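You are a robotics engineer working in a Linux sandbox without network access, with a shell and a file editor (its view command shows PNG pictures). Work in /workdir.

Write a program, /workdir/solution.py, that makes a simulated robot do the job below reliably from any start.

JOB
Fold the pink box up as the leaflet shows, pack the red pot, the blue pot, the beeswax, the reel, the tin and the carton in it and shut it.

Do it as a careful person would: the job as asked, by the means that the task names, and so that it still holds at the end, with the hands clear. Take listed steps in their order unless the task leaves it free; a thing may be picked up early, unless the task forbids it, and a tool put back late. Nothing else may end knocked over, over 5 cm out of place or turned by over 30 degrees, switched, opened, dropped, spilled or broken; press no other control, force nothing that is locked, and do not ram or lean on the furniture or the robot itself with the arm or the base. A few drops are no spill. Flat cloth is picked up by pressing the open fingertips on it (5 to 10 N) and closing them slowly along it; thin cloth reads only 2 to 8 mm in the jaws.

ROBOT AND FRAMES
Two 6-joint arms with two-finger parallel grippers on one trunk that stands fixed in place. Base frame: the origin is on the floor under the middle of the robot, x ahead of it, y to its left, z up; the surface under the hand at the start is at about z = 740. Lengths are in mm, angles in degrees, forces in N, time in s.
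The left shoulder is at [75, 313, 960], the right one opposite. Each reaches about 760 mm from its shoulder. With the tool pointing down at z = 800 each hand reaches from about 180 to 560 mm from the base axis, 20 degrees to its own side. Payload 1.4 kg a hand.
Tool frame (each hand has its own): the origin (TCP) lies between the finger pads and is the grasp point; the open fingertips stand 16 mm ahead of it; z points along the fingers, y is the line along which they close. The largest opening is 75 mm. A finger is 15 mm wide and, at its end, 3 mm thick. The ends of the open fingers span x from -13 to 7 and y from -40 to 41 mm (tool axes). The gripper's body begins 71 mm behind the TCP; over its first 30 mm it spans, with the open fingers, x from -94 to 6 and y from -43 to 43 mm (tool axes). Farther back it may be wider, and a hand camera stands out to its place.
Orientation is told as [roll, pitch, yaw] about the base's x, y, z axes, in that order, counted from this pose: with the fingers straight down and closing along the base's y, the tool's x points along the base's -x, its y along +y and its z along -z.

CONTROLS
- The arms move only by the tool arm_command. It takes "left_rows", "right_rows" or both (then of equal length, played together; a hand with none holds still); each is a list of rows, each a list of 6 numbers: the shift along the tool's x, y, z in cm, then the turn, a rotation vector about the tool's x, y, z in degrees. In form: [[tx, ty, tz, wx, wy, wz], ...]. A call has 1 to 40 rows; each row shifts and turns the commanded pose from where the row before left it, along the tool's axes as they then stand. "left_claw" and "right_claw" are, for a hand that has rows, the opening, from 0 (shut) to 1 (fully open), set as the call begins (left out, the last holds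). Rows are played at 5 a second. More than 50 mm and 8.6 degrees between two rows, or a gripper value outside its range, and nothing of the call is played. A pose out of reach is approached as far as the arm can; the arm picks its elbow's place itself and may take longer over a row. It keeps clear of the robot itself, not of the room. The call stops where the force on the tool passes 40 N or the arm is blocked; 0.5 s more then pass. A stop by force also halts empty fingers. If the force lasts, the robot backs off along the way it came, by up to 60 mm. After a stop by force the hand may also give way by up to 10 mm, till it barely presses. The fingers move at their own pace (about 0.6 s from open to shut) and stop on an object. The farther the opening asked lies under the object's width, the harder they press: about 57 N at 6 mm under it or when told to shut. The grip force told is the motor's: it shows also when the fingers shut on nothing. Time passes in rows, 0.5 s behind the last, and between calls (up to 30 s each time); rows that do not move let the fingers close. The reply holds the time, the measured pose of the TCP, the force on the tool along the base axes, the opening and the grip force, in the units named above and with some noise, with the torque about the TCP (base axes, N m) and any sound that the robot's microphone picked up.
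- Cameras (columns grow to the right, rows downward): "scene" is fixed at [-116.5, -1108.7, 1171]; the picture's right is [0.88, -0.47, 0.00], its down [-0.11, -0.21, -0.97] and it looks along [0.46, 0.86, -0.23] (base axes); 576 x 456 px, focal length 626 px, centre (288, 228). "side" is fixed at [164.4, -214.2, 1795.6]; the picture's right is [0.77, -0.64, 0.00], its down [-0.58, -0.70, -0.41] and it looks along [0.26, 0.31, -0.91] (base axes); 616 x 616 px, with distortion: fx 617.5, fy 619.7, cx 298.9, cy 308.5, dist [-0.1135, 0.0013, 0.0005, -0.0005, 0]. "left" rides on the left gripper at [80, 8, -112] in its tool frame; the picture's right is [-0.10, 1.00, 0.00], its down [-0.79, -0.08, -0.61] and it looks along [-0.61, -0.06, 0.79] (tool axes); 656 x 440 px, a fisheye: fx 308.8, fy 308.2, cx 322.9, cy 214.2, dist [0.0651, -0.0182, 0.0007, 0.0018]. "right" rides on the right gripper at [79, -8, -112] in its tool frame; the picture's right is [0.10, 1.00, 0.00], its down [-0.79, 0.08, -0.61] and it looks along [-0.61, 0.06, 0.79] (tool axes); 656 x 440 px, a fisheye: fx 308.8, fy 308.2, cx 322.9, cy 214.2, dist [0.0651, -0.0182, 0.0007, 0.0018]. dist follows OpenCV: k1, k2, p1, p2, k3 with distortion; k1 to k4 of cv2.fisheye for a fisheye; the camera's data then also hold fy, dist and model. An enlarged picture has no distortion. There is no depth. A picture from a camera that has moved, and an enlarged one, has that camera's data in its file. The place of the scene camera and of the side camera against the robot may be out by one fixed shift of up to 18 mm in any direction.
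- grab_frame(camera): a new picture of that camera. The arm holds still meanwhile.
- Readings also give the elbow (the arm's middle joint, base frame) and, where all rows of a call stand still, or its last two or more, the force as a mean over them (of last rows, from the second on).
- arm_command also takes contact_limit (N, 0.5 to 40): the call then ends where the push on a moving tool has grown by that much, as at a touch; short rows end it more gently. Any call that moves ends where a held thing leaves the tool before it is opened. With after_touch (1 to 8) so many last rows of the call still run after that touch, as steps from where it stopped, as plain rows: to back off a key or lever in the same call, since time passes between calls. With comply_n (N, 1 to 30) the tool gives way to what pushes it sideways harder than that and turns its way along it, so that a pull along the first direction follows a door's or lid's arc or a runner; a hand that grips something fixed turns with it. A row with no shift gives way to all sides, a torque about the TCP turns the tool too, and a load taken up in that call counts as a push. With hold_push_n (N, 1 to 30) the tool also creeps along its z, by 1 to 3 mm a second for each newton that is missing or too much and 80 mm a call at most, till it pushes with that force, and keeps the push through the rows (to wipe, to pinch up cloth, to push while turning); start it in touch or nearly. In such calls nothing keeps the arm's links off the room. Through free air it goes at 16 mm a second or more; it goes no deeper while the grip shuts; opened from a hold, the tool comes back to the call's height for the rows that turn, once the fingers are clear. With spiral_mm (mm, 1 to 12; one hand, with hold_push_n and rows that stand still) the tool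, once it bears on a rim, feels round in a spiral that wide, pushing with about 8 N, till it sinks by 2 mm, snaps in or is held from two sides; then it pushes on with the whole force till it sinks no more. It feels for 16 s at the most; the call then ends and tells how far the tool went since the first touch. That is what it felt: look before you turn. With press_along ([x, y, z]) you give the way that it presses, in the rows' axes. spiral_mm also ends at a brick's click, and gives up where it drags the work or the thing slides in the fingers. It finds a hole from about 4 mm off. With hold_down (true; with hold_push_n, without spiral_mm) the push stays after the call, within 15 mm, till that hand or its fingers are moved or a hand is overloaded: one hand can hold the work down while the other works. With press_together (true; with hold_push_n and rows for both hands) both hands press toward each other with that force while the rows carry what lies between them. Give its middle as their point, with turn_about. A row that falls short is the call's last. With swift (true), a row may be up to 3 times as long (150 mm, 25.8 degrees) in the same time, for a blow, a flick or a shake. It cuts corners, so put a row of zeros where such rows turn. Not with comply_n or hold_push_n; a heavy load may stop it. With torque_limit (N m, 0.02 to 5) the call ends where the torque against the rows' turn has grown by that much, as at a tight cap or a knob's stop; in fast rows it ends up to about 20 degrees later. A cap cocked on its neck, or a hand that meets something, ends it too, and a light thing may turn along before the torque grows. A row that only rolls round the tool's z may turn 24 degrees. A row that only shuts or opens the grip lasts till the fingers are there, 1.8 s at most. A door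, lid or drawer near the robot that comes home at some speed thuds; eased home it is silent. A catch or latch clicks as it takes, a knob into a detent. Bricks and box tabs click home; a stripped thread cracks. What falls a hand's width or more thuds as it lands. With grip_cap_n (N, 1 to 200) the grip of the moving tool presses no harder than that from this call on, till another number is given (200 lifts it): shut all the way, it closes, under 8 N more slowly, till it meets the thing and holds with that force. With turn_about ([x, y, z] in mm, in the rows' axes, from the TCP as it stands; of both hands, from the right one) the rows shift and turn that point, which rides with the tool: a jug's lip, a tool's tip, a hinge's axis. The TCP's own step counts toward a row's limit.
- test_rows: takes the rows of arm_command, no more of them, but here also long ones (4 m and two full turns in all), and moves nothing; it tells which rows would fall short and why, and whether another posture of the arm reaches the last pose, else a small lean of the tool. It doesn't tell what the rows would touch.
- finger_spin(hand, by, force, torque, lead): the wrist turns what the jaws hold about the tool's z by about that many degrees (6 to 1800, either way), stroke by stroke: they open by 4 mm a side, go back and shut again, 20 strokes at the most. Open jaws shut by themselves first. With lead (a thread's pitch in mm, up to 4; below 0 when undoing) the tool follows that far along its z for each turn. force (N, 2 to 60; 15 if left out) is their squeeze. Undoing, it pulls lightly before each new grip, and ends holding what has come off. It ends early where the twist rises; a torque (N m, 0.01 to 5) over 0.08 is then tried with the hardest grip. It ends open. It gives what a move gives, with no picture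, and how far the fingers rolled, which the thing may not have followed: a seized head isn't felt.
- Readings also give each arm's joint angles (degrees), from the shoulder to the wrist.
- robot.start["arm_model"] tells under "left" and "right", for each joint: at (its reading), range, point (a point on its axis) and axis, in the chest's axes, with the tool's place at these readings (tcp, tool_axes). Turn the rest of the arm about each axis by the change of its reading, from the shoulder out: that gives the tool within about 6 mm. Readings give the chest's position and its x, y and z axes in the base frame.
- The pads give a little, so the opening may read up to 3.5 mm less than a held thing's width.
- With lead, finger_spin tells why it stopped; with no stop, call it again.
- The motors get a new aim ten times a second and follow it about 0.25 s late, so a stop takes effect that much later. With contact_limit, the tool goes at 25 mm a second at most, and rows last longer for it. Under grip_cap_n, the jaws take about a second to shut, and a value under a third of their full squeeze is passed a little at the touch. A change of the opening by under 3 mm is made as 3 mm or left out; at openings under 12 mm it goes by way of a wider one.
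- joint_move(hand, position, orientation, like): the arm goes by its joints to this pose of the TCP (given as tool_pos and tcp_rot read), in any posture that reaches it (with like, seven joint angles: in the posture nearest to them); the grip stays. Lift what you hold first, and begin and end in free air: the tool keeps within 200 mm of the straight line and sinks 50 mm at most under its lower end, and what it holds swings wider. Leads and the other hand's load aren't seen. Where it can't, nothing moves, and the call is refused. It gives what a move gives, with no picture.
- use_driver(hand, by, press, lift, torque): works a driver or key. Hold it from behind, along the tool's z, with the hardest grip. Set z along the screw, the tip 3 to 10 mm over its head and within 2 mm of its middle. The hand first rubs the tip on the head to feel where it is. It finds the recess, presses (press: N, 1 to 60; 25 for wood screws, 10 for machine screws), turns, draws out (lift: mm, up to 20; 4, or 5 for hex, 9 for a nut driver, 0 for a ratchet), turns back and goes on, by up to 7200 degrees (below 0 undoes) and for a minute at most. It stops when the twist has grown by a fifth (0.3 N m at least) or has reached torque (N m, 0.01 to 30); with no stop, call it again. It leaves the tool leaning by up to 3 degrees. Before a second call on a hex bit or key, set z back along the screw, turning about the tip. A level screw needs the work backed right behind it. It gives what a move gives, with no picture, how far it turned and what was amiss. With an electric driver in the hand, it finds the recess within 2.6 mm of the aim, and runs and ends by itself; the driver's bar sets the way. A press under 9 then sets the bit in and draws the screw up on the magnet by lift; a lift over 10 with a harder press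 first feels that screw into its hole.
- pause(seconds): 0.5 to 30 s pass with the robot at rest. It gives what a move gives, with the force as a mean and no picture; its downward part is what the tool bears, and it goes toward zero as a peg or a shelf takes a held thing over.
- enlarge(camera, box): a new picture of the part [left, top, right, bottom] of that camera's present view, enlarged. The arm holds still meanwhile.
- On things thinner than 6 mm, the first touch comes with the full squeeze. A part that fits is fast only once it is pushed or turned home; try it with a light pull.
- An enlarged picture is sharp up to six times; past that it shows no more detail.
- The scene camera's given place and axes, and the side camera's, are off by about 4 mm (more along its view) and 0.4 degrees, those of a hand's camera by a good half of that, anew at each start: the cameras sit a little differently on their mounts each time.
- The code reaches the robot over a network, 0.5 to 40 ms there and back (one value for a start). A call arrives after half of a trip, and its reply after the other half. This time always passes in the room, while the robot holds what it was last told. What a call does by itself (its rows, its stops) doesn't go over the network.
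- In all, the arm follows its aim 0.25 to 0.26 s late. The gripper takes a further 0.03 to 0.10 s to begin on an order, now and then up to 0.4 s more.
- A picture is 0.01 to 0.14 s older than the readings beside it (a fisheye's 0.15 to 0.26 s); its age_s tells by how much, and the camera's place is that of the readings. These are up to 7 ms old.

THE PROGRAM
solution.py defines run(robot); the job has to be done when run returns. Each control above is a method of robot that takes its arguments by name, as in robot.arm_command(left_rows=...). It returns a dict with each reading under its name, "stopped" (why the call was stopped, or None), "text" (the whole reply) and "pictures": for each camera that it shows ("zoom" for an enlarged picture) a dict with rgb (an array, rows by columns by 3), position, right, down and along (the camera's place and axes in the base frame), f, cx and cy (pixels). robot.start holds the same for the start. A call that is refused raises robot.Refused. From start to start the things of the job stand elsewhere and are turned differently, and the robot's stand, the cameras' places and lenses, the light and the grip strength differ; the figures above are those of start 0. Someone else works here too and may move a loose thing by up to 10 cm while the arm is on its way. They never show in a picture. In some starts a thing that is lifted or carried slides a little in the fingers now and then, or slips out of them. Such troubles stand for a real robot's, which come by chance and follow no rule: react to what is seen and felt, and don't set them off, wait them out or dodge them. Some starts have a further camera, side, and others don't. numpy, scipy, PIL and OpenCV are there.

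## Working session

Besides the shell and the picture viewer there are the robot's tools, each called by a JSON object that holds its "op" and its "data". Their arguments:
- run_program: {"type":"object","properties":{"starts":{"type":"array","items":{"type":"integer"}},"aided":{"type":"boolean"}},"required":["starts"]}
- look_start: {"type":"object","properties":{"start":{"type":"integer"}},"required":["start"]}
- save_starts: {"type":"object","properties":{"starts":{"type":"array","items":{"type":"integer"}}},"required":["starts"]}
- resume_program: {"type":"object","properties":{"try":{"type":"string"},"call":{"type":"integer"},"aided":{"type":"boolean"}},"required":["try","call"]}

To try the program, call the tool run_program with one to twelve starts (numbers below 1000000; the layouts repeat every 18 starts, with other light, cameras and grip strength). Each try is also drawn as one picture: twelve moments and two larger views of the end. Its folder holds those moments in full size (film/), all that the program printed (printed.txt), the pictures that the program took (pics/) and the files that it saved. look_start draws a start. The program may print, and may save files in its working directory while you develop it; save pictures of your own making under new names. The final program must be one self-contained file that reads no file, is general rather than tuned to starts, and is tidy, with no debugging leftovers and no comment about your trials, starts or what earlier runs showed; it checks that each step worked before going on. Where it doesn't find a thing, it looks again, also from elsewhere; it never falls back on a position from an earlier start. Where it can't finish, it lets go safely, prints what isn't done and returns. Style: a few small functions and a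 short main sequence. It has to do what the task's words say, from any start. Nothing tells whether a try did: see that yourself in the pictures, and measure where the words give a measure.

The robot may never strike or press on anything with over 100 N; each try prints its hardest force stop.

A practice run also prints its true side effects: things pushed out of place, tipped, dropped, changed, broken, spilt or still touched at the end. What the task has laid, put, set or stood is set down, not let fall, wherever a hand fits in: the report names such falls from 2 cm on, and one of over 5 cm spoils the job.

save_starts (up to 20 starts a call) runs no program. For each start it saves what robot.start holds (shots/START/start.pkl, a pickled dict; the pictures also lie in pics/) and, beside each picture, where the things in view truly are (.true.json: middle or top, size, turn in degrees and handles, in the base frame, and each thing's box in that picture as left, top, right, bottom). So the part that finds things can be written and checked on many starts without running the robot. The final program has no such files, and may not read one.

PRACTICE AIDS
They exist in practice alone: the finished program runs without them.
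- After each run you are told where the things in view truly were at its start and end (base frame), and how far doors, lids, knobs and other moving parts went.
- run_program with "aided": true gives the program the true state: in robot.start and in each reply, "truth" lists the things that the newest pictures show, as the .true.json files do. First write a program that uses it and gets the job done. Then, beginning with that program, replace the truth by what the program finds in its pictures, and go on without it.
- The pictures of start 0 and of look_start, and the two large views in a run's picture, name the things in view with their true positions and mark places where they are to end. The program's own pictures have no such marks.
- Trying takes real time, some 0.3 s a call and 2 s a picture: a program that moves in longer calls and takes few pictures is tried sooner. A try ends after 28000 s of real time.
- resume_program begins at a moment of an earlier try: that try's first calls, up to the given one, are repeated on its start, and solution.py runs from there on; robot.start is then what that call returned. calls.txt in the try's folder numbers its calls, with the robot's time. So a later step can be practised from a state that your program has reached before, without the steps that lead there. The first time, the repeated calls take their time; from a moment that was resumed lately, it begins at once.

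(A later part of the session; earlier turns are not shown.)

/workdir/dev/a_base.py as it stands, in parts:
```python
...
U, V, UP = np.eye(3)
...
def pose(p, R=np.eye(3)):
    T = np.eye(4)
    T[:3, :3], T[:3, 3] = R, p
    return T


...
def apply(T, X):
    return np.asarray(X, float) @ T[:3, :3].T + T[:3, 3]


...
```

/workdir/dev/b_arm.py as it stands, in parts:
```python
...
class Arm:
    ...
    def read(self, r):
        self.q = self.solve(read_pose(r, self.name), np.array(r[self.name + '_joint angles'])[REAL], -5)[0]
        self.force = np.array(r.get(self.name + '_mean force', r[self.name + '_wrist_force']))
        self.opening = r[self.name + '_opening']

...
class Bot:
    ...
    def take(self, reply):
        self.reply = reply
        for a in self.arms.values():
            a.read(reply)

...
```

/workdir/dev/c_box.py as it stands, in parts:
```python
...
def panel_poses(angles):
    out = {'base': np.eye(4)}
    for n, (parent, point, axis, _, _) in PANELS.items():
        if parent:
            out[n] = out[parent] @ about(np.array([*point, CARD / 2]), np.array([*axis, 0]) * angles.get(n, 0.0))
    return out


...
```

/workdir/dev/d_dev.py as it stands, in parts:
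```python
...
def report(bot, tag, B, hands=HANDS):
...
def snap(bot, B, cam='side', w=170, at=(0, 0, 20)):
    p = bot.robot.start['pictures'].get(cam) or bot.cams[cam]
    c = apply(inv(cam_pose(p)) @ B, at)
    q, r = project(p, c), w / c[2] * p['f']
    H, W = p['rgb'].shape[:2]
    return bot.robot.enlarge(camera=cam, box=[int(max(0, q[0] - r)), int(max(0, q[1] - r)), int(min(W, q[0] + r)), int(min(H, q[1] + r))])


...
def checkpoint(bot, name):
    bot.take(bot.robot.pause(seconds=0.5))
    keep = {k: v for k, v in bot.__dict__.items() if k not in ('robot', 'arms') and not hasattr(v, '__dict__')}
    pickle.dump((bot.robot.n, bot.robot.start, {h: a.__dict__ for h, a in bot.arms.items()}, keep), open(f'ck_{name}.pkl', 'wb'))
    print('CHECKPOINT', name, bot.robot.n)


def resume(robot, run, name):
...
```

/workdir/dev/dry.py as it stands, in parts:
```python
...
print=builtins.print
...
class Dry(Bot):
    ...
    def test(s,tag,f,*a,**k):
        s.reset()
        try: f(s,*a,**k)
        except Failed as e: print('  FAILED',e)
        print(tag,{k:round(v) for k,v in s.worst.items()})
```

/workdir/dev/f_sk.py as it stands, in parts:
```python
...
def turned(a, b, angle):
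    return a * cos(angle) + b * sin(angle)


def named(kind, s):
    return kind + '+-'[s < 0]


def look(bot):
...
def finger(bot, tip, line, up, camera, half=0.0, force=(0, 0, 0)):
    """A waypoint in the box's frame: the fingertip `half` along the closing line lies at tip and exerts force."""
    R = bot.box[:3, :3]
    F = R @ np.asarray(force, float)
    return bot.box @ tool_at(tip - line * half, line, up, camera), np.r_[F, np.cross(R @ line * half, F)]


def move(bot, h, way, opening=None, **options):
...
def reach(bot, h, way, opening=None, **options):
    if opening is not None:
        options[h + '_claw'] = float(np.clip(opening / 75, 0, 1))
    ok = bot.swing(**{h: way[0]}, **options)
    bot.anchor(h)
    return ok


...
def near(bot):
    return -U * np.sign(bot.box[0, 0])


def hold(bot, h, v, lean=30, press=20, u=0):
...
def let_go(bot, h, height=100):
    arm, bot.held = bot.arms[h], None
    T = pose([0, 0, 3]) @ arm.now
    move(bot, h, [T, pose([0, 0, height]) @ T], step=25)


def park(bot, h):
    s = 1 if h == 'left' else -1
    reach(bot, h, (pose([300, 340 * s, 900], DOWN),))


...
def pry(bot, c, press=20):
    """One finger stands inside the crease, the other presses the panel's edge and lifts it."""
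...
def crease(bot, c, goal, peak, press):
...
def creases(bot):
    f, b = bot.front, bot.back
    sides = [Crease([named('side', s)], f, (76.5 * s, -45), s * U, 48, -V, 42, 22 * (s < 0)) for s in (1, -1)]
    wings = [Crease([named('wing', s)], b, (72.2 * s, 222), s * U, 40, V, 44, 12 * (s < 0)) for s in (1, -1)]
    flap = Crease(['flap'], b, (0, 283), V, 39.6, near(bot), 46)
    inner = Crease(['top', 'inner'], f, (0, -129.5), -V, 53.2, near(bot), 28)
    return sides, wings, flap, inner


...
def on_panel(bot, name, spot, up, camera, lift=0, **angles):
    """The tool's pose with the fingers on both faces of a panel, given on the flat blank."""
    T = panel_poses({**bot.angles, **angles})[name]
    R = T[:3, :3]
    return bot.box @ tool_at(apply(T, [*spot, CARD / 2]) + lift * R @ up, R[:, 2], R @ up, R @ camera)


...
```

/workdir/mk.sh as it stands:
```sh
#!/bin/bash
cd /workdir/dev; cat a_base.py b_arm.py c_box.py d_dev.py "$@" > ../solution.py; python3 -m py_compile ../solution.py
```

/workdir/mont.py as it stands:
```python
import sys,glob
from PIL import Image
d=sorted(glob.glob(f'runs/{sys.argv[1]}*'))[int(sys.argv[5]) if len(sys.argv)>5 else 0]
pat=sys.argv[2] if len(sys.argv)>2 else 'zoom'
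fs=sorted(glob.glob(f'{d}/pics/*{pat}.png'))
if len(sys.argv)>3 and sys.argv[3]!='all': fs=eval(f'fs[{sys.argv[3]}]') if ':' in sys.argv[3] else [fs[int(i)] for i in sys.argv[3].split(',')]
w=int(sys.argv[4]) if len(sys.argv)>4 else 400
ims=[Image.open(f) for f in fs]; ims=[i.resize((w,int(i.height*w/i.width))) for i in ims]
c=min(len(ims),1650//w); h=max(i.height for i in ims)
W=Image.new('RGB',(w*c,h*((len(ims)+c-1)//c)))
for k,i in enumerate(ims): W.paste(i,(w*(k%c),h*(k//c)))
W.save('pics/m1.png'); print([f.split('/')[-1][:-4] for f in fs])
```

View /workdir/pics/m1.png

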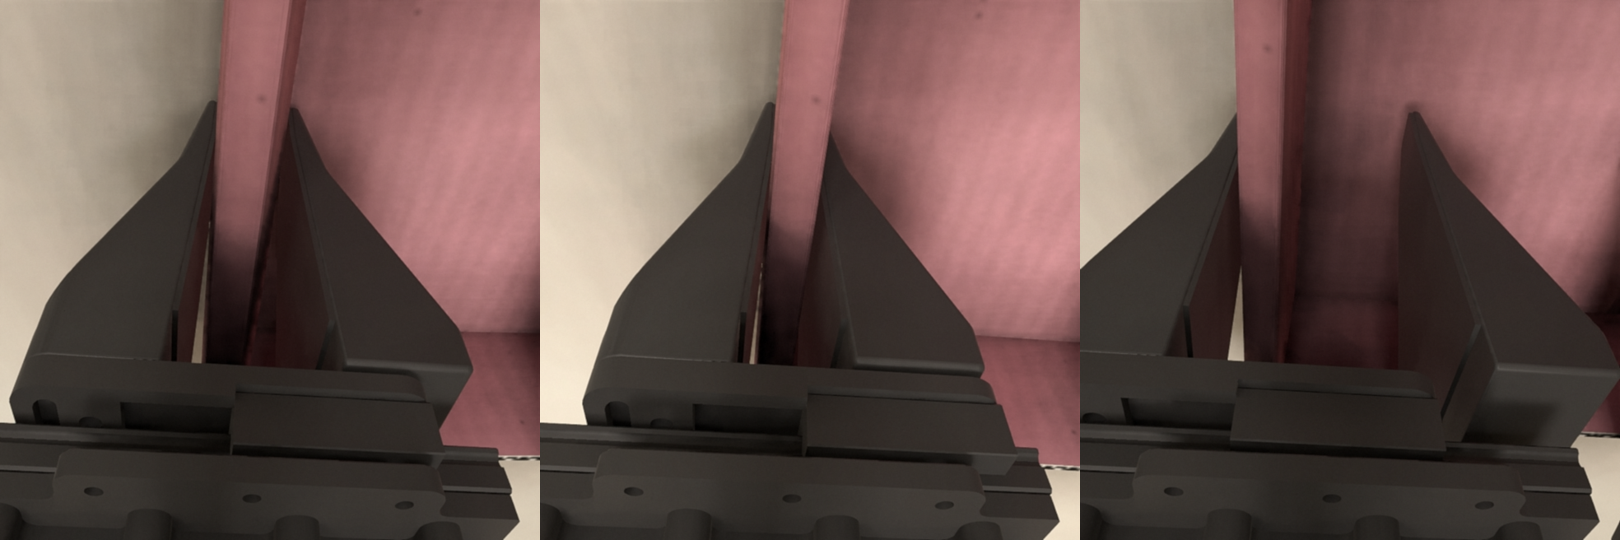

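```bash
cd /workdir && cat > dev/e7.py <<'E'
def run(robot):
    bot = resume(robot, '046', 'squeezed')
    h = 'right'
    arm = bot.arms[h]
    def at(w, z, f=0, roll=0):
        return finger(bot, np.array([0, -83 + w / 2, z]), turned(V, UP, roll), turned(UP, -V, roll), near(bot), 0, [0, 0, -f])
    def do(tag, way, w, **k):
        move(bot, h, way, w, hold=4, **k)
        report(bot, tag + f' g{bot.reply["right_grip_force"]:.0f}', bot.box, [h])
    do('open', at(22, 3), 22)
    do('up', at(22, 16), 22)
    for cap in (12, 18, 25):
        do(f'squeeze {cap}', at(9, 16), 0, grip_cap_n=cap)
        do('down', at(9, 16, 25), 0)
        do('up', at(9, 16), 0)
        do('open', at(20, 16), 20, grip_cap_n=200)
    do('open', at(40, 60), 40)
    checkpoint(bot, 'rolled')
    def on(z, f=0):
        return finger(bot, np.array([0, -77, z]), U, UP, -V, 0, [0, 0, -f])
    reach(bot, h, on(75), 60)
    do('over', on(54), 60)
    for f in (8, 16, 24, 30):
        do(f'press {f}', on(52, f), 60)
    do('off', on(75), 60)
    snap(bot, bot.box, 'side', 110)
E
./mk.sh f_sk.py e7.py
```

```text
(no output)
```

{"op": "resume_program", "data": {"try": "046_start7", "call": 279, "aided": true}}

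```text
start 7: the program ran to its end; ended at 463 s after 24 calls; force stops 0; side effects: kit box is still touched; picture: runs/048_start7/film.png
truly, at the start (base frame, mm): pink box middle [412.0, -73.0, 741.0], turned 14.0 degrees; red pot middle [551.0, 137.0, 751.0], turned 111.0 degrees; pink box inside top [412.0, -72.0, 743.0], turned 14.0 degrees; blue pot middle [646.0, 150.0, 751.0], turned 173.0 degrees; beeswax middle [608.0, -199.0, 749.0], turned 101.0 degrees; reel middle [554.0, 213.0, 750.0], turned -159.0 degrees; tin middle [645.0, -263.0, 749.0], turned -57.0 degrees; carton middle [617.0, -20.0, 750.0], turned -153.0 degrees; teal peg bar middle [436.0, -628.0, 753.0], turned -87.0 degrees; pink box left lid wing middle [275.0, 109.0, 741.0], turned to 0.0 degrees (shut 90.0, open 0.0); pink box lid middle [363.0, 127.0, 741.0], turned to 0.0 degrees (shut 90.0, open 0.0); pink peg bar middle [486.0, -632.0, 753.0], turned 88.0 degrees; pink box lid flap middle [341.0, 220.0, 741.0], turned to 0.0 degrees (shut 90.0, open 0.0); pink box right lid wing middle [451.0, 152.0, 741.0], turned to 0.0 degrees (shut 90.0, open 0.0); pink box left back ear middle [290.0, 5.0, 741.0], turned to 0.0 degrees (shut 90.0, open 0.0); pink peg bar middle [536.0, -628.0, 753.0], turned -89.0 degrees
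truly, at the end (base frame, mm): pink box middle [379.0, -60.0, 741.0], turned 4.0 degrees; red pot middle [551.0, 137.0, 751.0], turned 111.0 degrees; pink box inside top [379.0, -59.0, 743.0], turned 4.0 degrees; blue pot middle [646.0, 150.0, 751.0], turned 173.0 degrees; beeswax middle [608.0, -199.0, 749.0], turned 101.0 degrees; reel middle [554.0, 213.0, 750.0], turned -159.0 degrees; tin middle [645.0, -263.0, 749.0], turned -57.0 degrees; carton middle [617.0, -20.0, 750.0], turned -153.0 degrees; pink box wall top middle [385.0, -139.0, 790.0], turned to 90.0 degrees (shut 90.0, open 0.0); pink box inner wall middle [385.0, -135.0, 766.0], turned to 89.2 degrees (shut 90.0, open 0.0); pink box front wall middle [385.0, -142.0, 766.0], turned to 89.4 degrees (shut 90.0, open 0.0); pink box left back ear middle [323.0, 19.0, 766.0], turned to 80.3 degrees (shut 90.0, open 0.0); pink box right back ear middle [424.0, 26.0, 766.0], turned to 79.1 degrees (shut 90.0, open 0.0); pink box left front ear middle [337.0, -142.0, 766.0], turned to 89.6 degrees (shut 90.0, open 0.0); pink box back wall middle [372.0, 45.0, 742.0], turned to 0.2 degrees (shut 90.0, open 0.0); pink box left side middle [303.0, -66.0, 766.0], turned to 89.2 degrees (shut 90.0, open 0.0)
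truly, parts that move: pink box left lid wing turns from 90 (shut) to 0 (open) degrees: 0 at the start, 0 to 0 on the way, 0 at the end; pink box lid turns from 90 (shut) to 0 (open) degrees: 0 at the start, 0 to 0 on the way, 0 at the end; pink box lid flap turns from 90 (shut) to 0 (open) degrees: 0 at the start, 0 to 0 on the way, 0 at the end; pink box right lid wing turns from 90 (shut) to 0 (open) degrees: 0 at the start, 0 to 0 on the way, 0 at the end; pink box left back ear turns from 90 (shut) to 0 (open) degrees: 0 at the start, 0 to 80.4 on the way, 80.3 at the end; pink box inner wall turns from 90 (shut) to 0 (open) degrees: 92.4 at the start, 85.4 to 110.3 on the way, 89.2 at the end; pink box front wall turns from 90 (shut) to 0 (open) degrees: 89.1 at the start, 88.5 to 90 on the way, 89.4 at the end; pink box wall top turns from 90 (shut) to 0 (open) degrees: 76.5 at the start, 69.6 to 90 on the way, 90 at the end
```

```bash
cd /workdir && cat runs/048*/log.txt | tail -42 | cut -c1-250
```

```text
open g1 r (-6,-73,2) d(-6,-1,-1) e(-2,14,-4) F(4,2,-1) o22 | [380, -60, 741, 4] fear-=89.5 front=88.5 inner=86.4 side-=90.0 top=78.7
up g2 r (-5,-74,11) d(-5,-2,-5) e(-4,10,-4) F(-1,-1,5) o22 | [380, -60, 741, 4] fear-=89.5 front=88.5 inner=85.4 side-=90.0 top=78.7
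squeeze 12 g9 r (-4,-78,12) d(-4,1,-4) e(-1,5,2) F(-2,-1,3) o16 | [380, -60, 741, 4] fear-=89.6 front=89.3 inner=94.3 side-=90.0 top=75.2
down g10 r (-5,-79,6) d(-5,-1,-10) e(0,2,2) F(-0,-2,-19) o16 | [380, -60, 741, 4] fear-=89.6 front=89.1 inner=97.0 side-=90.0 top=74.0
up g9 r (-5,-79,10) d(-5,-1,-6) e(2,3,2) F(0,-0,5) o15 | [380, -60, 741, 4] fear-=89.6 front=89.2 inner=100.0 side-=89.9 top=72.4
open g2 r (-5,-76,15) d(-5,-3,-1) e(-5,8,-2) F(3,1,1) o19 | [380, -60, 741, 4] fear-=89.5 front=88.6 inner=89.6 side-=89.9 top=76.7
squeeze 18 g13 r (-3,-79,16) d(-3,-0,-0) e(0,3,1) F(-2,-1,-0) o14 | [380, -60, 741, 4] fear-=89.6 front=90.0 inner=100.2 side-=89.9 top=71.5
down g13 r (-4,-81,10) d(-4,-2,-6) e(-2,2,2) F(-1,-2,-22) o12 | [380, -60, 741, 4] fear-=89.6 front=89.8 inner=103.9 side-=89.9 top=70.2
up g29 r (-4,-81,14) d(-4,-3,-2) e(-2,2,2) F(2,-0,2) o9 | [380, -60, 741, 4] fear-=89.6 front=90.0 inner=110.3 side-=89.9 top=69.8
open g0 r (1,-76,19) d(1,-3,3) e(-0,-2,-3) F(3,2,-0) o20 | [380, -60, 741, 4] fear-=89.6 front=89.8 inner=108.9 side-=89.9 top=69.6
squeeze 25 g29 r (2,-81,19) d(2,-2,3) e(-3,-6,1) F(-2,-1,-1) o9 | [380, -60, 741, 4] fear-=89.6 front=90.0 inner=105.0 side-=88.8 top=75.3
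down g29 r (-1,-83,14) d(-1,-5,-2) e(-8,-3,2) F(-3,-2,-26) o9 | [379, -60, 741, 4] fear-=89.6 front=89.9 inner=104.6 side-=88.8 top=75.7
up g29 r (2,-81,19) d(2,-3,3) e(-2,-7,2) F(-0,-0,-0) o9 | [379, -60, 741, 4] fear-=89.6 front=89.8 inner=104.5 side-=88.8 top=75.8
open g0 r (2,-75,20) d(2,-2,4) e(-4,-3,-2) F(2,2,-1) o20 | [379, -60, 741, 4] fear-=89.6 front=89.6 inner=103.1 side-=88.8 top=75.8
open g0 r (-0,-66,60) d(-0,-3,0) e(-5,3,-5) F(-0,0,1) o40 | [379, -60, 741, 4] fear-=89.6 front=89.6 inner=103.0 side-=88.8 top=75.9
CHECKPOINT rolled 295
over g0 r (-1,-79,54) d(-1,-2,0) e(-3,1,-3) F(0,0,-2) o60 | [379, -60, 741, 4] fear-=89.6 front=89.6 inner=102.8 side-=88.8 top=76.1
press 8 g0 r (-3,-79,50) d(-3,-2,-2) e(-4,5,-1) F(0,-0,-10) o60 | [379, -60, 741, 4] fear-=89.6 front=89.5 inner=98.1 side-=88.8 top=80.9 heard: click, click
press 16 g0 r (-3,-80,48) d(-3,-2,-4) e(-5,6,-1) F(-1,-1,-18) o60 | [379, -60, 741, 4] fear-=89.6 front=89.5 inner=95.9 side-=88.8 top=83.2
press 24 g0 r (-5,-80,46) d(-5,-3,-7) e(-6,9,-2) F(0,-1,-26) o60 | [379, -60, 741, 4] fear-=89.6 front=89.5 inner=90.0 side-=89.2 top=89.2
press 30 g0 r (-7,-81,41) d(-7,-4,-11) e(-10,15,-2) F(-1,-1,-31) o60 | [379, -60, 741, 4] fear-=89.6 front=89.5 inner=89.2 side-=89.2 top=89.9
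off g0 r (-1,-77,76) d(-1,0,1) e(-1,5,3) F(0,0,1) o60 | [379, -60, 741, 4] fear-=89.6 front=89.4 inner=89.2 side-=89.2 top=90.0
```

```bash
cd /workdir && cat > dev/e7.py <<'E'
def seat_front(bot, h):
    def on(z, f=0):
        return finger(bot, np.array([0, -77, z]), U, UP, -V, 0, [0, 0, -f])
    reach(bot, h, on(75), 60)
    move(bot, h, [on(54), on(52, 29)], hold=2, step=10)
    report(bot, 'seated', bot.box, [h])
    print({k: v for k, v in bot.reply.items() if 'hear' in k})
    move(bot, h, [on(54), on(90)])


def run(robot):
    bot = resume(robot, '048', 'rolled')
    bot.watch = ()
    seat_front(bot, 'right')
    park(bot, 'right')
    let_go(bot, 'left')
    park(bot, 'left')
    look(bot)
    checkpoint(bot, 'tray')
    hold(bot, 'right', 142)
    _, wings, flap, _ = creases(bot)
    for c in wings:
        c.point[1] = 240
        crease(bot, c, 88, 163, 12)
    checkpoint(bot, 'wings')
    snap(bot, bot.box, 'side', 200, (0, 100, 0))
E
cat > /tmp/t3.py <<'E'
exec(open('/workdir/dev/dry.py').read())
b=Dry(7,(379,-60,4))
park(b,'left')
b.test('hold',hold,'right',142)
for c in creases(b)[1]:
    c.point[1]=240
    b.test('pry',pry,c)
    b.angles[c.names[0]]=18
    b.test('sweep',sweep,c,163,12)
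E
./mk.sh f_sk.py e7.py; python3 /tmp/t3.py
```

```text
hold {'margin': 15, 'plate': 72, 'hands': 213, 'off': 87, 'rows': 41}
pry {'margin': 32, 'plate': 71, 'hands': 11, 'off': 86, 'rows': 70}
sweep {'margin': 39, 'plate': 94, 'hands': 25, 'off': 58, 'rows': 41}
pry {'margin': 31, 'plate': 19, 'hands': 14, 'off': 73, 'rows': 63}
sweep {'margin': 35, 'plate': 44, 'hands': 24, 'off': 33, 'rows': 41}
```

{"op": "resume_program", "data": {"try": "048_start7", "call": 295, "aided": true}}

```text
start 7: the program ran to its end; ended at 578 s after 107 calls; force stops 0; side effects: kit box lid is still touched; picture: runs/049_start7/film.png
truly, at the start (base frame, mm): pink box middle [412.0, -73.0, 741.0], turned 14.0 degrees; red pot middle [551.0, 137.0, 751.0], turned 111.0 degrees; pink box inside top [412.0, -72.0, 743.0], turned 14.0 degrees; blue pot middle [646.0, 150.0, 751.0], turned 173.0 degrees; beeswax middle [608.0, -199.0, 749.0], turned 101.0 degrees; reel middle [554.0, 213.0, 750.0], turned -159.0 degrees; tin middle [645.0, -263.0, 749.0], turned -57.0 degrees; carton middle [617.0, -20.0, 750.0], turned -153.0 degrees; teal peg bar middle [436.0, -628.0, 753.0], turned -87.0 degrees; pink box left lid wing middle [275.0, 109.0, 741.0], turned to 0.0 degrees (shut 90.0, open 0.0); pink box lid middle [363.0, 127.0, 741.0], turned to 0.0 degrees (shut 90.0, open 0.0); pink peg bar middle [486.0, -632.0, 753.0], turned 88.0 degrees; pink box lid flap middle [341.0, 220.0, 741.0], turned to 0.0 degrees (shut 90.0, open 0.0); pink box right lid wing middle [451.0, 152.0, 741.0], turned to 0.0 degrees (shut 90.0, open 0.0); pink box left back ear middle [290.0, 5.0, 741.0], turned to 0.0 degrees (shut 90.0, open 0.0); pink peg bar middle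 [536.0, -628.0, 753.0], turned -89.0 degrees
truly, at the end (base frame, mm): pink box middle [373.0, -56.0, 742.0], turned 0.0 degrees; red pot middle [551.0, 137.0, 751.0], turned 111.0 degrees; pink box inside top [373.0, -55.0, 743.0], turned 0.0 degrees; blue pot middle [646.0, 150.0, 751.0], turned 173.0 degrees; beeswax middle [608.0, -199.0, 749.0], turned 101.0 degrees; reel middle [554.0, 213.0, 750.0], turned -159.0 degrees; tin middle [645.0, -263.0, 749.0], turned -57.0 degrees; carton middle [617.0, -20.0, 750.0], turned -153.0 degrees; pink box back wall middle [372.0, 49.0, 741.0], turned to -0.1 degrees (shut 90.0, open 0.0); pink box right back ear middle [423.0, 27.0, 766.0], turned to 79.4 degrees (shut 90.0, open 0.0); pink box left back ear middle [322.0, 26.0, 766.0], turned to 80.2 degrees (shut 90.0, open 0.0); pink box lid middle [372.0, 150.0, 741.0], turned to 0.2 degrees (shut 90.0, open 0.0); pink box left lid wing middle [302.0, 152.0, 760.0], turned to 98.1 degrees (shut 90.0, open 0.0); pink box right lid wing middle [442.0, 153.0, 760.0], turned to 95.5 degrees (shut 90.0, open 0.0); pink box lid flap middle [371.0, 246.0, 742.0], turned to 0.5 degrees (shut 90.0, open 0.0); pink box right side middle [450.0, -56.0, 766.0], turned to 89.2 degrees (shut 90.0, open 0.0)
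truly, parts that move: pink box left lid wing turns from 90 (shut) to 0 (open) degrees: 0 at the start, 0 to 172 on the way, 98.1 at the end; pink box lid turns from 90 (shut) to 0 (open) degrees: 0 at the start, -0.2 to 3.7 on the way, 0.2 at the end; pink box lid flap turns from 90 (shut) to 0 (open) degrees: 0 at the start, 0 to 0.5 on the way, 0.5 at the end; pink box right lid wing turns from 90 (shut) to 0 (open) degrees: 0 at the start, 0 to 172 on the way, 95.5 at the end; pink box left back ear turns from 90 (shut) to 0 (open) degrees: 0 at the start, 0 to 80.4 on the way, 80.2 at the end; pink box inner wall turns from 90 (shut) to 0 (open) degrees: 92.4 at the start, 85.4 to 110.3 on the way, 89.2 at the end; pink box front wall turns from 90 (shut) to 0 (open) degrees: 89.1 at the start, 88.5 to 90 on the way, 89.4 at the end; pink box wall top turns from 90 (shut) to 0 (open) degrees: 76.5 at the start, 69.6 to 90 on the way, 90 at the end
```

```bash
cd /workdir && cat runs/049*/log.txt | tail -62 | cut -c1-200
```

```text
seated r (-7,-82,41) d(-7,-5,-11) e(-13,14,-3) F(-1,-1,-30) o60 | [379, -60, 741, 4] fear-=89.6 front=89.6 inner=89.3 side-=89.2 top=89.9 heard: click, click
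{'heard': 'click, click'}
   look t=467 (379.0, -60.0, 741.0, 4.0, 0) front=89 top=90 inner=89 fear+=90 side+=84 bear-=80 side-=84 bear+=79 fear-=90
CHECKPOINT tray 306
hold r (-4,138,-2) d(-4,-3,-5) e(-5,10,-3) F(0,1,-17) o0 | [379, -60, 742, 4] side+=89.2 side-=89.2
   look t=476 (379.0, -60.0, 742.0, 4.0, 0) front=89 top=90 inner=89 fear+=90 side+=89 bear-=80 side-=89 bear+=79 fear-=90
pry l (86,237,-4) d(-1,-3,-6) e(-5,-2,-2) F(-3,2,-18) o45 | [379, -60, 742, 4] 
rolled 15 l (82,237,3) d(-4,-3,-6) e(-10,8,-3) F(-3,2,-20) o44 | [379, -60, 742, 4] wing+=21.2
rolled 29 l (82,235,8) d(-2,-5,-6) e(-14,3,-4) F(-2,2,-14) o36 | [379, -60, 742, 4] wing+=33.3
rolled 44 l (76,234,9) d(-2,-6,-6) e(-13,8,-11) F(-2,1,-15) o36 | [379, -60, 742, 4] wing+=47.8
   look t=496 (379.0, -60.0, 742.0, 4.0, 0) front=89 top=90 inner=89 wing+=18 fear+=90 side+=89 bear-=80 side-=89 bear+=79 fear-=90
at l (75,240,3) d(2,-0,-0) e(-2,-2,2) F(-4,1,1) o75 | [379, -60, 742, 4] 
  sweep (-2,-0,0) l (65,241,11) d(-3,1,-3) e(-2,4,2) F(-3,-0,-0) o75 | [379, -60, 742, 4] wing+=30.3
  sweep (-3,0,1) l (59,240,23) d(0,0,-1) e(-3,-2,2) F(-7,-1,2) o75 | [380, -60, 742, 5] lid=1.9 wing+=44.6
  sweep (-4,0,2) l (50,240,31) d(4,0,2) e(-5,-11,5) F(-9,-0,4) o75 | [381, -59, 741, 6] lid=3.7 wing+=56.5
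  sweep (-5,0,3) l (30,241,33) d(-3,1,1) e(2,2,8) F(-6,0,1) o75 | [381, -59, 741, 6] wing+=86.7
  sweep (-5,0,1) l (21,242,33) d(-3,2,2) e(1,1,3) F(-4,-0,-2) o75 | [381, -59, 741, 6] wing+=100.1
  sweep (-5,0,-0) l (16,241,31) d(-2,1,4) e(0,0,0) F(-6,2,-2) o75 | [381, -59, 741, 6] wing+=111.1
  sweep (-4,0,-2) l (3,241,23) d(-9,1,-0) e(1,10,-4) F(-5,1,-1) o75 | [381, -59, 741, 6] wing+=139.9
f=12 l (-5,241,6) d(-11,1,-6) e(3,20,-3) F(-2,1,-16) o75 | [381, -59, 742, 6] wing+=172.0
   look t=511 (381.0, -59.0, 742.0, 6.0, 0) front=89 top=90 inner=89 wing+=96 fear+=90 side+=89 bear-=80 side-=89 bear+=80 fear-=90
   look t=511 (381.0, -59.0, 742.0, 6.0, 0) front=89 top=90 inner=89 wing+=96 fear+=90 side+=89 bear-=80 side-=89 bear+=80 fear-=90
pry l (-93,243,1) d(-5,3,-1) e(12,8,0) F(3,2,-22) o43 | [381, -59, 742, 6] 
rolled 15 l (-90,246,6) d(-4,6,-2) e(15,3,-8) F(1,0,-19) o42 | [381, -59, 742, 6] wing-=20.5
rolled 29 l (-89,248,8) d(-6,8,-5) e(20,10,-13) F(0,2,-18) o36 | [381, -59, 742, 6] wing-=33.5
rolled 44 l (-85,251,10) d(-8,11,-6) e(21,12,-22) F(5,-1,-17) o36 | [381, -59, 742, 6] wing-=48.5
   look t=532 (381.0, -59.0, 741.0, 6.0, 0) front=89 top=90 inner=89 wing+=96 fear+=90 side+=89 bear-=80 side-=89 bear+=82 fear-=90 wing-=16
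at l (-87,242,6) d(-13,2,3) e(9,24,-0) F(6,-1,-8) o75 | [381, -59, 742, 6] 
  sweep (2,0,0) l (-70,241,15) d(-2,0,1) e(1,3,-3) F(2,1,2) o75 | [381, -59, 742, 6] wing-=20.4
  sweep (3,-0,-1) l (-65,242,23) d(-6,2,-0) e(2,12,-2) F(4,2,3) o75 | [381, -59, 742, 6] wing-=33.9
  sweep (4,-0,-1) l (-58,246,26) d(-12,6,-4) e(9,23,-1) F(8,-2,-2) o75 | [379, -58, 742, 4] bear+=79.5 wing-=39.3
  sweep (6,-0,0) l (5,225,42) d(39,-15,10) e(-27,-79,-6) F(2,-1,-0) o75 | [378, -58, 742, 4] bear+=79.4 wing-=20.8
  sweep (2,0,-1) l (-9,238,32) d(15,-2,2) e(-1,-34,-2) F(2,-1,-0) o75 | [378, -58, 741, 4] bear+=79.4 wing-=20.8
  sweep (0,0,-1) l (-14,240,25) d(4,-0,-2) e(2,-11,-1) F(3,-1,-0) o75 | [378, -58, 742, 4] bear+=79.4 wing-=20.8
  sweep (-0,0,-0) l (-12,240,21) d(1,0,-2) e(3,-5,1) F(3,-0,-0) o75 | [378, -58, 742, 4] bear+=79.4 wing-=20.8
f=12 l (-8,246,3) d(-2,6,-9) e(12,2,-6) F(5,-0,-8) o75 | [378, -58, 742, 4] bear+=79.4 wing-=20.8
   look t=547 (378.0, -58.0, 742.0, 4.0, 0) front=89 top=90 inner=89 wing+=96 fear+=90 side+=89 bear-=80 side-=89 bear+=79 fear-=90 wing-=21
at l (-87,243,6) d(-14,3,1) e(9,22,1) F(7,-0,-6) o75 | [378, -58, 742, 4] 
  sweep (2,0,0) l (-68,239,15) d(0,-1,1) e(-2,-2,-3) F(2,1,3) o75 | [378, -58, 742, 4] wing-=25.1
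  sweep (3,0,-0) l (-63,240,24) d(-4,0,0) e(-0,4,-1) F(4,1,3) o75 | [378, -58, 742, 4] wing-=38.1
  sweep (4,0,-0) l (-56,245,26) d(-9,5,-3) e(7,16,1) F(6,-1,1) o75 | [375, -57, 742, 2] wing-=43.1
  sweep (5,0,1) l (-45,247,32) d(-11,7,-0) e(15,23,0) F(7,-1,-0) o75 | [373, -57, 742, 1] wing-=57.8
  sweep (6,-1,-1) l (-38,248,32) d(-13,8,2) e(17,28,-2) F(8,-3,-5) o75 | [373, -57, 742, 1] wing-=68.7
  sweep (7,-2,-6) l (-31,247,32) d(-14,7,5) e(13,30,-3) F(10,-4,-12) o75 | [373, -57, 742, 1] wing-=77.7
  sweep (6,-1,-8) l (-20,243,20) d(-7,3,-3) e(4,17,-6) F(7,-3,-6) o75 | [373, -57, 742, 1] wing-=100.4
f=16 l (-25,244,4) d(-20,4,-5) e(8,36,-8) F(8,-1,-16) o75 | [373, -57, 742, 1] wing-=94.2
   look t=562 (373.0, -56.0, 742.0, 0.0, 0) front=89 top=90 inner=89 wing+=96 fear+=90 side+=89 bear-=80 side-=89 bear+=79 fear-=90 wing-=52
at l (-64,239,21) d(-3,-1,-1) e(-1,4,-5) F(2,-0,-0) o75 | [373, -56, 742, 0] 
  sweep (3,0,0) l (-45,240,30) d(1,0,1) e(-0,-1,-2) F(3,-0,-1) o75 | [373, -56, 742, 0] wing-=77.1
  sweep (4,-0,-1) l (-35,241,31) d(-1,1,-2) e(3,2,-0) F(6,-2,-1) o75 | [373, -56, 742, 0] wing-=91.9
  sweep (4,-0,-1) l (-31,242,30) d(-6,2,-1) e(3,15,1) F(5,1,-1) o75 | [373, -56, 742, 0] wing-=98.5
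  sweep (5,-0,-3) l (-22,242,27) d(-4,2,-0) e(2,11,-1) F(3,-2,-2) o75 | [373, -56, 742, 0] wing-=117.8
  sweep (5,-0,-4) l (-15,242,23) d(-3,2,-1) e(2,5,-1) F(5,-2,-3) o75 | [373, -56, 742, 0] wing-=134.9
f=20 l (-9,242,4) d(-4,2,-4) e(7,6,-6) F(4,1,-19) o75 | [373, -56, 742, 0] wing-=172.0
   look t=577 (373.0, -56.0, 742.0, 0.0, 0) front=89 top=90 inner=89 wing+=96 fear+=90 side+=89 bear-=80 side-=89 bear+=79 fear-=90 wing-=98
CHECKPOINT wings 401
```

```bash
cd /workdir && cat > dev/g_lid.py <<'E'


def raise_back(bot, h):
    """Take a wing of the lid and stand the back wall up with it."""
    s = np.sign(near(bot)[0])
    name = named('wing', s)
    def at(back, lift=0):
        return on_panel(bot, name, (s * 88, 225), turned(s * U, V, 48), -V, lift, back=back, lid=0)
    reach(bot, h, (at(0, 70),), 30, grip_cap_n=200)
    move(bot, h, at(0), step=15)
    move(bot, h, at(0), 0, hold=3)
    report(bot, 'pinched', bot.box, [h])
    for a, b in ((0, 30), (30, 60), (60, 92), (92, 50)):
        move(bot, h, [at(t) for t in np.linspace(a, b, 6)[1:]], hold=1)
        report(bot, f'raised {b}', bot.box, [h])
    move(bot, h, at(50), 30, hold=1)
    move(bot, h, at(50, 70), step=15)


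def push_lid(bot, h, other):
    stop = lambda x, z, f=0: finger(bot, np.array([0, -83 - x, z]), U, turned(UP, -V, 35), -V, 0, [0, f, 0])
    reach(bot, other, stop(20, 90), 60)
    move(bot, other, [stop(12, 25), stop(5, 25)], step=15)
    def at(back, lid, off=0, f=0, s=100):
        T = panel_poses({'back': back, 'lid': lid})['lid']
        lean = np.clip(170 - back - lid, 10, 60)
        return finger(bot, apply(T, [0, 129.5 + s, -off]), U, turned(UP, V, lean), V if 0 else near(bot), 0, f * T[:3, 2])
    def at(back, lid, off=0, f=0, s=100):
        T = panel_poses({'back': back, 'lid': lid})['lid']
        lean = np.clip(160 - back - lid, 10, 62)
        return finger(bot, apply(T, [0, 129.5 + s, -off]), V, turned(UP, V, lean), near(bot), 0, f * T[:3, 2])
    back, lid = bot.angles['back'], bot.angles['lid']
    reach(bot, h, (pose([0, 0, 80]) @ at(back, lid, 60)[0],), 0)
    move(bot, h, [at(back, lid, 60), at(back, lid, 10)])
    for b, l, f in ((70, lid + 5, 1), (92, 25, 1), (92, 40, 1), (92, 55, 1), (92, 70, 1), (92, 80, 1), (90, 90, 1), (90, 90, 6)):
        move(bot, h, at(b, l, 0, f), step=10, hold=1)
        report(bot, f'push {b} {l}', bot.box, [h])
    move(bot, h, [at(90, 90, 5), at(90, 90, 60)], step=10, hold=1)
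    report(bot, 'off', bot.box, [h])
E
cat > dev/e7.py <<'E'
def run(robot):
    bot = resume(robot, '049', 'wings')
    _, wings, flap, _ = creases(bot)
    pry(bot, flap)
    look(bot)
    checkpoint(bot, 'flap18')
    crease(bot, flap, 88, 163, 14)
    park(bot, 'left')
    let_go(bot, 'right')
    hold(bot, 'right', -30, 20, 12)
    look(bot)
    checkpoint(bot, 'flap')
    raise_back(bot, 'left')
    park(bot, 'left')
    let_go(bot, 'right')
    look(bot)
    checkpoint(bot, 'open')
    bot.watch = ('back', 'lid', 'flap', 'wing+', 'wing-')
    push_lid(bot, 'left', 'right')
    bot.take(bot.robot.pause(seconds=5))
    look(bot)
    snap(bot, bot.box, 'side', 150, (0, 0, 40))
E
cat > /tmp/t3.py <<'E'
exec(open('/workdir/dev/dry.py').read())
b=Dry(7,(373,-56,0),**{'wing+':96,'wing-':98})
park(b,'left')
b.test('hold',hold,'right',142)
c=creases(b)[2]
b.test('pry',pry,c)
b.angles[c.names[0]]=18
b.test('sweep',sweep,c,163,12)
b.test('hold',hold,'right',-30,20,12)
b.test('raise',raise_back,'left')
b.angles['back']=49
park(b,'left')
b.test('push',push_lid,'left','right')
E
./mk.sh f_sk.py g_lid.py e7.py; python3 /tmp/t3.py
```

```text
hold {'margin': 16, 'plate': 71, 'hands': 208, 'off': 87, 'rows': 41}
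pry {'margin': 32, 'plate': 82, 'hands': -7, 'off': 70, 'rows': 63}
sweep {'margin': 44, 'plate': 61, 'hands': 29, 'off': 27, 'rows': 41}
hold {'margin': 45, 'plate': 82, 'hands': 80, 'off': 57, 'rows': 22}Traceback (most recent call last):
  File "/tmp/t3.py", line 10, in <module>
    b.test('raise',raise_back,'left')
    ~~~~~~^^^^^^^^^^^^^^^^^^^^^^^^^^^
  File "<string>", line 40, in test
  File "<string>", line 865, in raise_back
  File "<string>", line 574, in named
TypeError: string indices must be integers, not 'numpy.bool'
```

```bash
cd /workdir && sed -i "s/return kind + '+-'\[s < 0\]/return kind + '+-'[int(s < 0)]/" dev/f_sk.py && sed -i "s/Crease(\['flap'\], b, (0, 283), V, 39.6, near(bot), 46)/Crease(['flap'], b, (0, 283), V, 39.6, near(bot), 38)/" dev/f_sk.py && ./mk.sh f_sk.py g_lid.py e7.py; python3 /tmp/t3.py
```

```text
hold {'margin': 16, 'plate': 71, 'hands': 208, 'off': 87, 'rows': 41}
pry {'margin': 32, 'plate': 82, 'hands': 17, 'off': 60, 'rows': 60}
sweep {'margin': 44, 'plate': 61, 'hands': 29, 'off': 27, 'rows': 41}
hold {'margin': 45, 'plate': 82, 'hands': 80, 'off': 57, 'rows': 22}
  FAILED the left hand does not reach [304. 123. 865.] (17, [ 24.   9. 123.  50.  82. 115.])
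raise {'margin': 10, 'plate': 69, 'hands': 193, 'off': 0, 'rows': 30}
push {'margin': 21, 'plate': 87, 'hands': 10, 'off': 28, 'rows': 84}
```

```bash
cd /workdir && sed -i "s/turned(s \* U, V, 48), -V, lift/turned(s * U, V, 42), V, lift/" dev/g_lid.py && ./mk.sh f_sk.py g_lid.py e7.py; python3 /tmp/t3.py | tail -2
```

```text
raise {'margin': 8, 'plate': 66, 'hands': 56, 'off': 0, 'rows': 33}
push {'margin': 21, 'plate': 87, 'hands': 10, 'off': 28, 'rows': 84}
```

{"op": "resume_program", "data": {"try": "049_start7", "call": 401, "aided": true}}

```text
start 7: the program crashed; ended at 638 s after 47 calls; force stops 0; side effects: kit box is still touched; kit box left dust is still touched; picture: runs/050_start7/film.png
truly, at the start (base frame, mm): pink box middle [412.0, -73.0, 741.0], turned 14.0 degrees; red pot middle [551.0, 137.0, 751.0], turned 111.0 degrees; pink box inside top [412.0, -72.0, 743.0], turned 14.0 degrees; blue pot middle [646.0, 150.0, 751.0], turned 173.0 degrees; beeswax middle [608.0, -199.0, 749.0], turned 101.0 degrees; reel middle [554.0, 213.0, 750.0], turned -159.0 degrees; tin middle [645.0, -263.0, 749.0], turned -57.0 degrees; carton middle [617.0, -20.0, 750.0], turned -153.0 degrees; teal peg bar middle [436.0, -628.0, 753.0], turned -87.0 degrees; pink box left lid wing middle [275.0, 109.0, 741.0], turned to 0.0 degrees (shut 90.0, open 0.0); pink box lid middle [363.0, 127.0, 741.0], turned to 0.0 degrees (shut 90.0, open 0.0); pink peg bar middle [486.0, -632.0, 753.0], turned 88.0 degrees; pink box lid flap middle [341.0, 220.0, 741.0], turned to 0.0 degrees (shut 90.0, open 0.0); pink box right lid wing middle [451.0, 152.0, 741.0], turned to 0.0 degrees (shut 90.0, open 0.0); pink box left back ear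 middle [290.0, 5.0, 741.0], turned to 0.0 degrees (shut 90.0, open 0.0); pink peg bar middle [536.0, -628.0, 753.0], turned -89.0 degrees
truly, at the end (base frame, mm): pink box middle [373.0, -56.0, 746.0], turned 0.0 degrees; red pot middle [551.0, 137.0, 751.0], turned 111.0 degrees; pink box inside top [373.0, -55.0, 747.0], turned 0.0 degrees; blue pot middle [646.0, 150.0, 751.0], turned 173.0 degrees; beeswax middle [608.0, -199.0, 749.0], turned 101.0 degrees; reel middle [554.0, 213.0, 750.0], turned -159.0 degrees; tin middle [645.0, -263.0, 749.0], turned -57.0 degrees; carton middle [617.0, -20.0, 750.0], turned -153.0 degrees; pink box left lid wing middle [303.0, 87.0, 853.0], turned to 99.0 degrees (shut 90.0, open 0.0); pink box inner wall middle [373.0, -132.0, 766.0], turned to 90.9 degrees (shut 90.0, open 0.0); pink box front wall middle [373.0, -139.0, 766.0], turned to 89.4 degrees (shut 90.0, open 0.0); pink box wall top middle [373.0, -138.0, 790.0], turned to 88.2 degrees (shut 90.0, open 0.0); pink box left front ear middle [326.0, -136.0, 766.0], turned to 89.6 degrees (shut 90.0, open 0.0); pink box lid middle [372.0, 102.0, 842.0], turned to 33.6 degrees (shut 90.0, open 0.0); pink box left side middle [296.0, -58.0, 770.0], turned to 88.9 degrees (shut 90.0, open 0.0); pink box lid flap middle [372.0, 119.0, 917.0], turned to 95.4 degrees (shut 90.0, open 0.0)
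truly, parts that move: pink box left lid wing turns from 90 (shut) to 0 (open) degrees: 0 at the start, 0 to 172 on the way, 99 at the end; pink box lid turns from 90 (shut) to 0 (open) degrees: 0 at the start, -0.2 to 33.6 on the way, 33.6 at the end; pink box lid flap turns from 90 (shut) to 0 (open) degrees: 0 at the start, 0 to 172 on the way, 95.4 at the end; pink box right lid wing turns from 90 (shut) to 0 (open) degrees: 0 at the start, 0 to 172 on the way, 95.2 at the end; pink box left back ear turns from 90 (shut) to 0 (open) degrees: 0 at the start, 0 to 80.3 on the way, 80.1 at the end; pink box wall top turns from 90 (shut) to 0 (open) degrees: 75.9 at the start, 75.9 to 90 on the way, 88.2 at the end; pink box inner wall turns from 90 (shut) to 0 (open) degrees: 103 at the start, 89.2 to 103 on the way, 90.9 at the end; pink box front wall turns from 90 (shut) to 0 (open) degrees: 89.6 at the start, 89.4 to 89.6 on the way, 89.4 at the end
Traceback (most recent call last):
  File "solution.py", line 911, in run
    raise_back(bot, 'left')
    ~~~~~~~~~~^^^^^^^^^^^^^
  File "solution.py", line 873, in raise_back
    move(bot, h, [at(t) for t in np.linspace(a, b, 6)[1:]], hold=1)
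    ~~~~^^^^^^^^^^^^^^^^^^^^^^^^^^^^^^^^^^^^^^^^^^^^^^^^^^^^^^^^^^^
  File "solution.py", line 599, in move
    ok = bot.go(**{h: way}, **options)
  File "solution.py", line 265, in go
    return self.play(self.plan(ways, step, turn), **kw)
                     ~~~~~~~~~^^^^^^^^^^^^^^^^^^
  File "solution.py", line 231, in plan
    raise Failed(f'the {h} hand does not reach {B[:3, 3].round()} ({err:.0f}, {q.round()})')
<run_path>.Failed: the left hand does not reach [305.  62. 894.] (26, [ 53.  46.  68.  82.  98. -29.])
```

```bash
cd /workdir && cat runs/050*/log.txt | tail -62 | cut -c1-200; python3 mont.py 050 zoom all 600
```

```text
pry l (-6,303,-4) d(-6,5,-5) e(14,12,-5) F(0,-1,-20) o50 | [373, -56, 742, 0] 
rolled 13 l (-6,300,3) d(-6,1,-5) e(-5,13,-2) F(-1,0,-19) o48 | [373, -56, 742, 0] flap=18.9
rolled 25 l (-6,302,8) d(-6,5,-6) e(12,13,1) F(-1,-1,-16) o36 | [373, -56, 741, 0] flap=31.0
rolled 38 l (-7,299,13) d(-7,9,-1) e(24,10,6) F(2,-3,-18) o28 | [373, -56, 742, 0] flap=46.1
   look t=600 (373.0, -56.0, 742.0, 0.0, 0) front=89 top=90 inner=89 wing+=95 flap=17 fear+=90 side+=89 bear-=80 side-=89 bear+=79 fear-=90 wing-=98
CHECKPOINT flap18 415
   look t=601 (373.0, -56.0, 742.0, 0.0, 0) front=89 top=90 inner=89 wing+=95 flap=17 fear+=90 side+=89 bear-=80 side-=89 bear+=79 fear-=90 wing-=98
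at l (-3,291,3) d(-3,7,0) e(7,4,4) F(2,-2,-0) o75 | [373, -56, 742, 0] 
  sweep (0,-2,0) l (-2,282,15) d(-2,3,1) e(4,-1,2) F(-0,-4,2) o75 | [373, -56, 742, 0] flap=31.4
  sweep (-0,-3,0) l (-1,274,25) d(-1,5,1) e(6,2,3) F(1,-4,2) o75 | [373, -56, 741, 0] flap=47.7
  sweep (0,-4,-1) l (-1,260,33) d(-1,2,3) e(4,2,3) F(1,-5,-0) o75 | [373, -56, 742, 0] flap=72.2
  sweep (1,-5,-3) l (-1,240,34) d(-1,-5,1) e(-8,-4,1) F(3,-5,-1) o75 | [373, -56, 742, 0] flap=102.8
  sweep (0,-5,-3) l (-1,228,29) d(-1,-7,-2) e(-11,-0,1) F(3,-4,-2) o75 | [373, -56, 742, 0] flap=126.0
  sweep (0,-4,-3) l (-1,224,25) d(-1,-5,-2) e(-11,0,-1) F(1,-3,-2) o75 | [373, -56, 742, 0] flap=137.6
  sweep (0,-3,-2) l (-1,221,22) d(-1,-3,-1) e(-8,0,-0) F(2,-4,-2) o75 | [373, -56, 742, 0] flap=143.6
f=14 l (-2,215,6) d(-2,-2,-6) e(-8,5,2) F(1,-2,-13) o75 | [373, -56, 741, 0] flap=172.0
   look t=616 (373.0, -56.0, 742.0, 0.0, 0) front=89 top=90 inner=89 wing+=95 flap=95 fear+=90 side+=89 bear-=80 side-=89 bear+=79 fear-=90 wing-=98
hold r (-3,-33,-1) d(-3,-3,-4) e(-5,5,-1) F(-0,0,-14) o0 | [373, -56, 741, 0] 
   look t=626 (373.0, -56.0, 741.0, 0.0, 0) front=89 top=90 inner=89 wing+=95 flap=95 fear+=90 side+=89 bear-=80 side-=89 bear+=79 fear-=90 wing-=98
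CHECKPOINT flap 443
pinched l (-72,225,16) d(-2,0,-1) e(-1,3,6) F(-0,-1,-1) o2 | [373, -56, 741, 1] 
raised 30 l (-72,198,82) d(-2,0,-4) e(-1,1,5) F(3,-1,3) o2 | [373, -56, 742, 0] lid=10.0
raised 60 l (-73,150,127) d(-3,10,-7) e(17,8,10) F(2,-5,4) o2 | [373, -56, 746, 0] lid=33.6 top=88.2Traceback (most recent call last):
  File "/workdir/mont.py", line 9, in <module>
    c=min(len(ims),1650//w); h=max(i.height for i in ims)
                               ~~~^^^^^^^^^^^^^^^^^^^^^^^
ValueError: max() iterable argument is empty
```

```bash
cd /workdir && python3 - <<'E'
s=open('dev/g_lid.py').read()
a=s.index('    def at(back, lift=0):'); b=s.index('def push_lid')
s=s[:a]+'''    def at(t, lift=0):
        T = on_panel(bot, name, (s * 88, 225), turned(s * U, V, 42 + max(0, t - 70)), V, lift, back=0.66 * t, lid=0.34 * t)
        return T
    reach(bot, h, (at(0, 70),), 30, grip_cap_n=200)
    move(bot, h, at(0), step=15)
    move(bot, h, at(0), 0, hold=3)
    report(bot, 'pinched', bot.box, [h])
    for a, b in ((0, 40), (40, 80), (80, 112), (112, 58)):
        move(bot, h, [at(t) for t in np.linspace(a, b, 6)[1:]], hold=1)
        report(bot, f'raised {b}', bot.box, [h])
    move(bot, h, at(58), 30, hold=1)
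    move(bot, h, at(58, 70), step=15)


'''+s[b:]
open('dev/g_lid.py','w').write(s)
E
cat > dev/e7.py <<'E'
def run(robot):
    bot = resume(robot, '050', 'flap')
    let_go(bot, 'right')
    hold(bot, 'right', 30, 35, 12)
    raise_back(bot, 'left')
    park(bot, 'left')
    let_go(bot, 'right')
    look(bot)
    checkpoint(bot, 'open')
    bot.watch = ('back', 'lid', 'flap', 'wing+', 'wing-')
    push_lid(bot, 'left', 'right')
    bot.take(bot.robot.pause(seconds=5))
    look(bot)
    snap(bot, bot.box, 'side', 150, (0, 0, 40))
E
cat > /tmp/t3.py <<'E'
exec(open('/workdir/dev/dry.py').read())
b=Dry(7,(373,-56,0),**{'wing+':96,'wing-':98})
park(b,'left')
b.test('hold',hold,'right',30,35,12)
b.test('raise',raise_back,'left')
b.angles['back']=38;b.angles['lid']=17
park(b,'left')
b.test('push',push_lid,'left','right')
E
./mk.sh f_sk.py g_lid.py e7.py; python3 /tmp/t3.py
```

```text
hold {'margin': 17, 'plate': 77, 'hands': 326, 'off': 55, 'rows': 30}
  FAILED the left hand does not reach [305.  65. 887.] (36, [ 53.  51.  63.  85. 102. -27.])
raise {'margin': 27, 'plate': 59, 'hands': 113, 'off': 0, 'rows': 33}
push {'margin': 21, 'plate': 86, 'hands': 10, 'off': 28, 'rows': 83}
```

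```bash
cd /workdir && sed -i "s/42 + max(0, t - 70)/42 + max(0, t - 55)/" dev/g_lid.py && ./mk.sh f_sk.py g_lid.py e7.py; python3 /tmp/t3.py
```

```text
hold {'margin': 17, 'plate': 77, 'hands': 326, 'off': 55, 'rows': 30}
  FAILED the left hand does not reach [303.  -2. 890.] (323, [  56.   19.  101.   71.   98. -115.])
raise {'margin': 11, 'plate': 59, 'hands': 40, 'off': 0, 'rows': 40}
push {'margin': 21, 'plate': 86, 'hands': 10, 'off': 28, 'rows': 83}
```

```bash
cd /workdir && sed -i "s/turned(s \* U, V, 42 + max(0, t - 55)), V, lift/turned(s * U, V, 42 + max(0, t - 55)), V - s * U, lift/" dev/g_lid.py && ./mk.sh f_sk.py g_lid.py e7.py; python3 /tmp/t3.py
```

```text
hold {'margin': 17, 'plate': 77, 'hands': 326, 'off': 55, 'rows': 30}
  FAILED the left hand does not reach [311.  82. 944.] (11, [ 48.  34.  72.  85.  94. -36.])
raise {'margin': 4, 'plate': 59, 'hands': -25, 'off': 0, 'rows': 51}
push {'margin': 21, 'plate': 86, 'hands': 10, 'off': 28, 'rows': 83}
```

```bash
cd /workdir && sed -i "s/((0, 40), (40, 80), (80, 112), (112, 58))/((0, 40), (40, 80), (80, 96), (96, 45))/; s/at(58)/at(45)/; s/at(58, 70)/at(45, 70)/; s/off=0, f=0, s=100/off=0, f=0, s=132/" dev/g_lid.py && sed -i "s/30, 35, 12/10, 45, 12/" dev/e7.py /tmp/t3.py && sed -i "s/=38;/=28;/; s/=17/=12/" /tmp/t3.py && ./mk.sh f_sk.py g_lid.py e7.py; python3 /tmp/t3.py
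```

```text
hold {'margin': 17, 'plate': 77, 'hands': 326, 'off': 55, 'rows': 30}
raise {'margin': 7, 'plate': 59, 'hands': 6, 'off': 0, 'rows': 57}
push {'margin': 13, 'plate': 86, 'hands': 5, 'off': 30, 'rows': 94}
```

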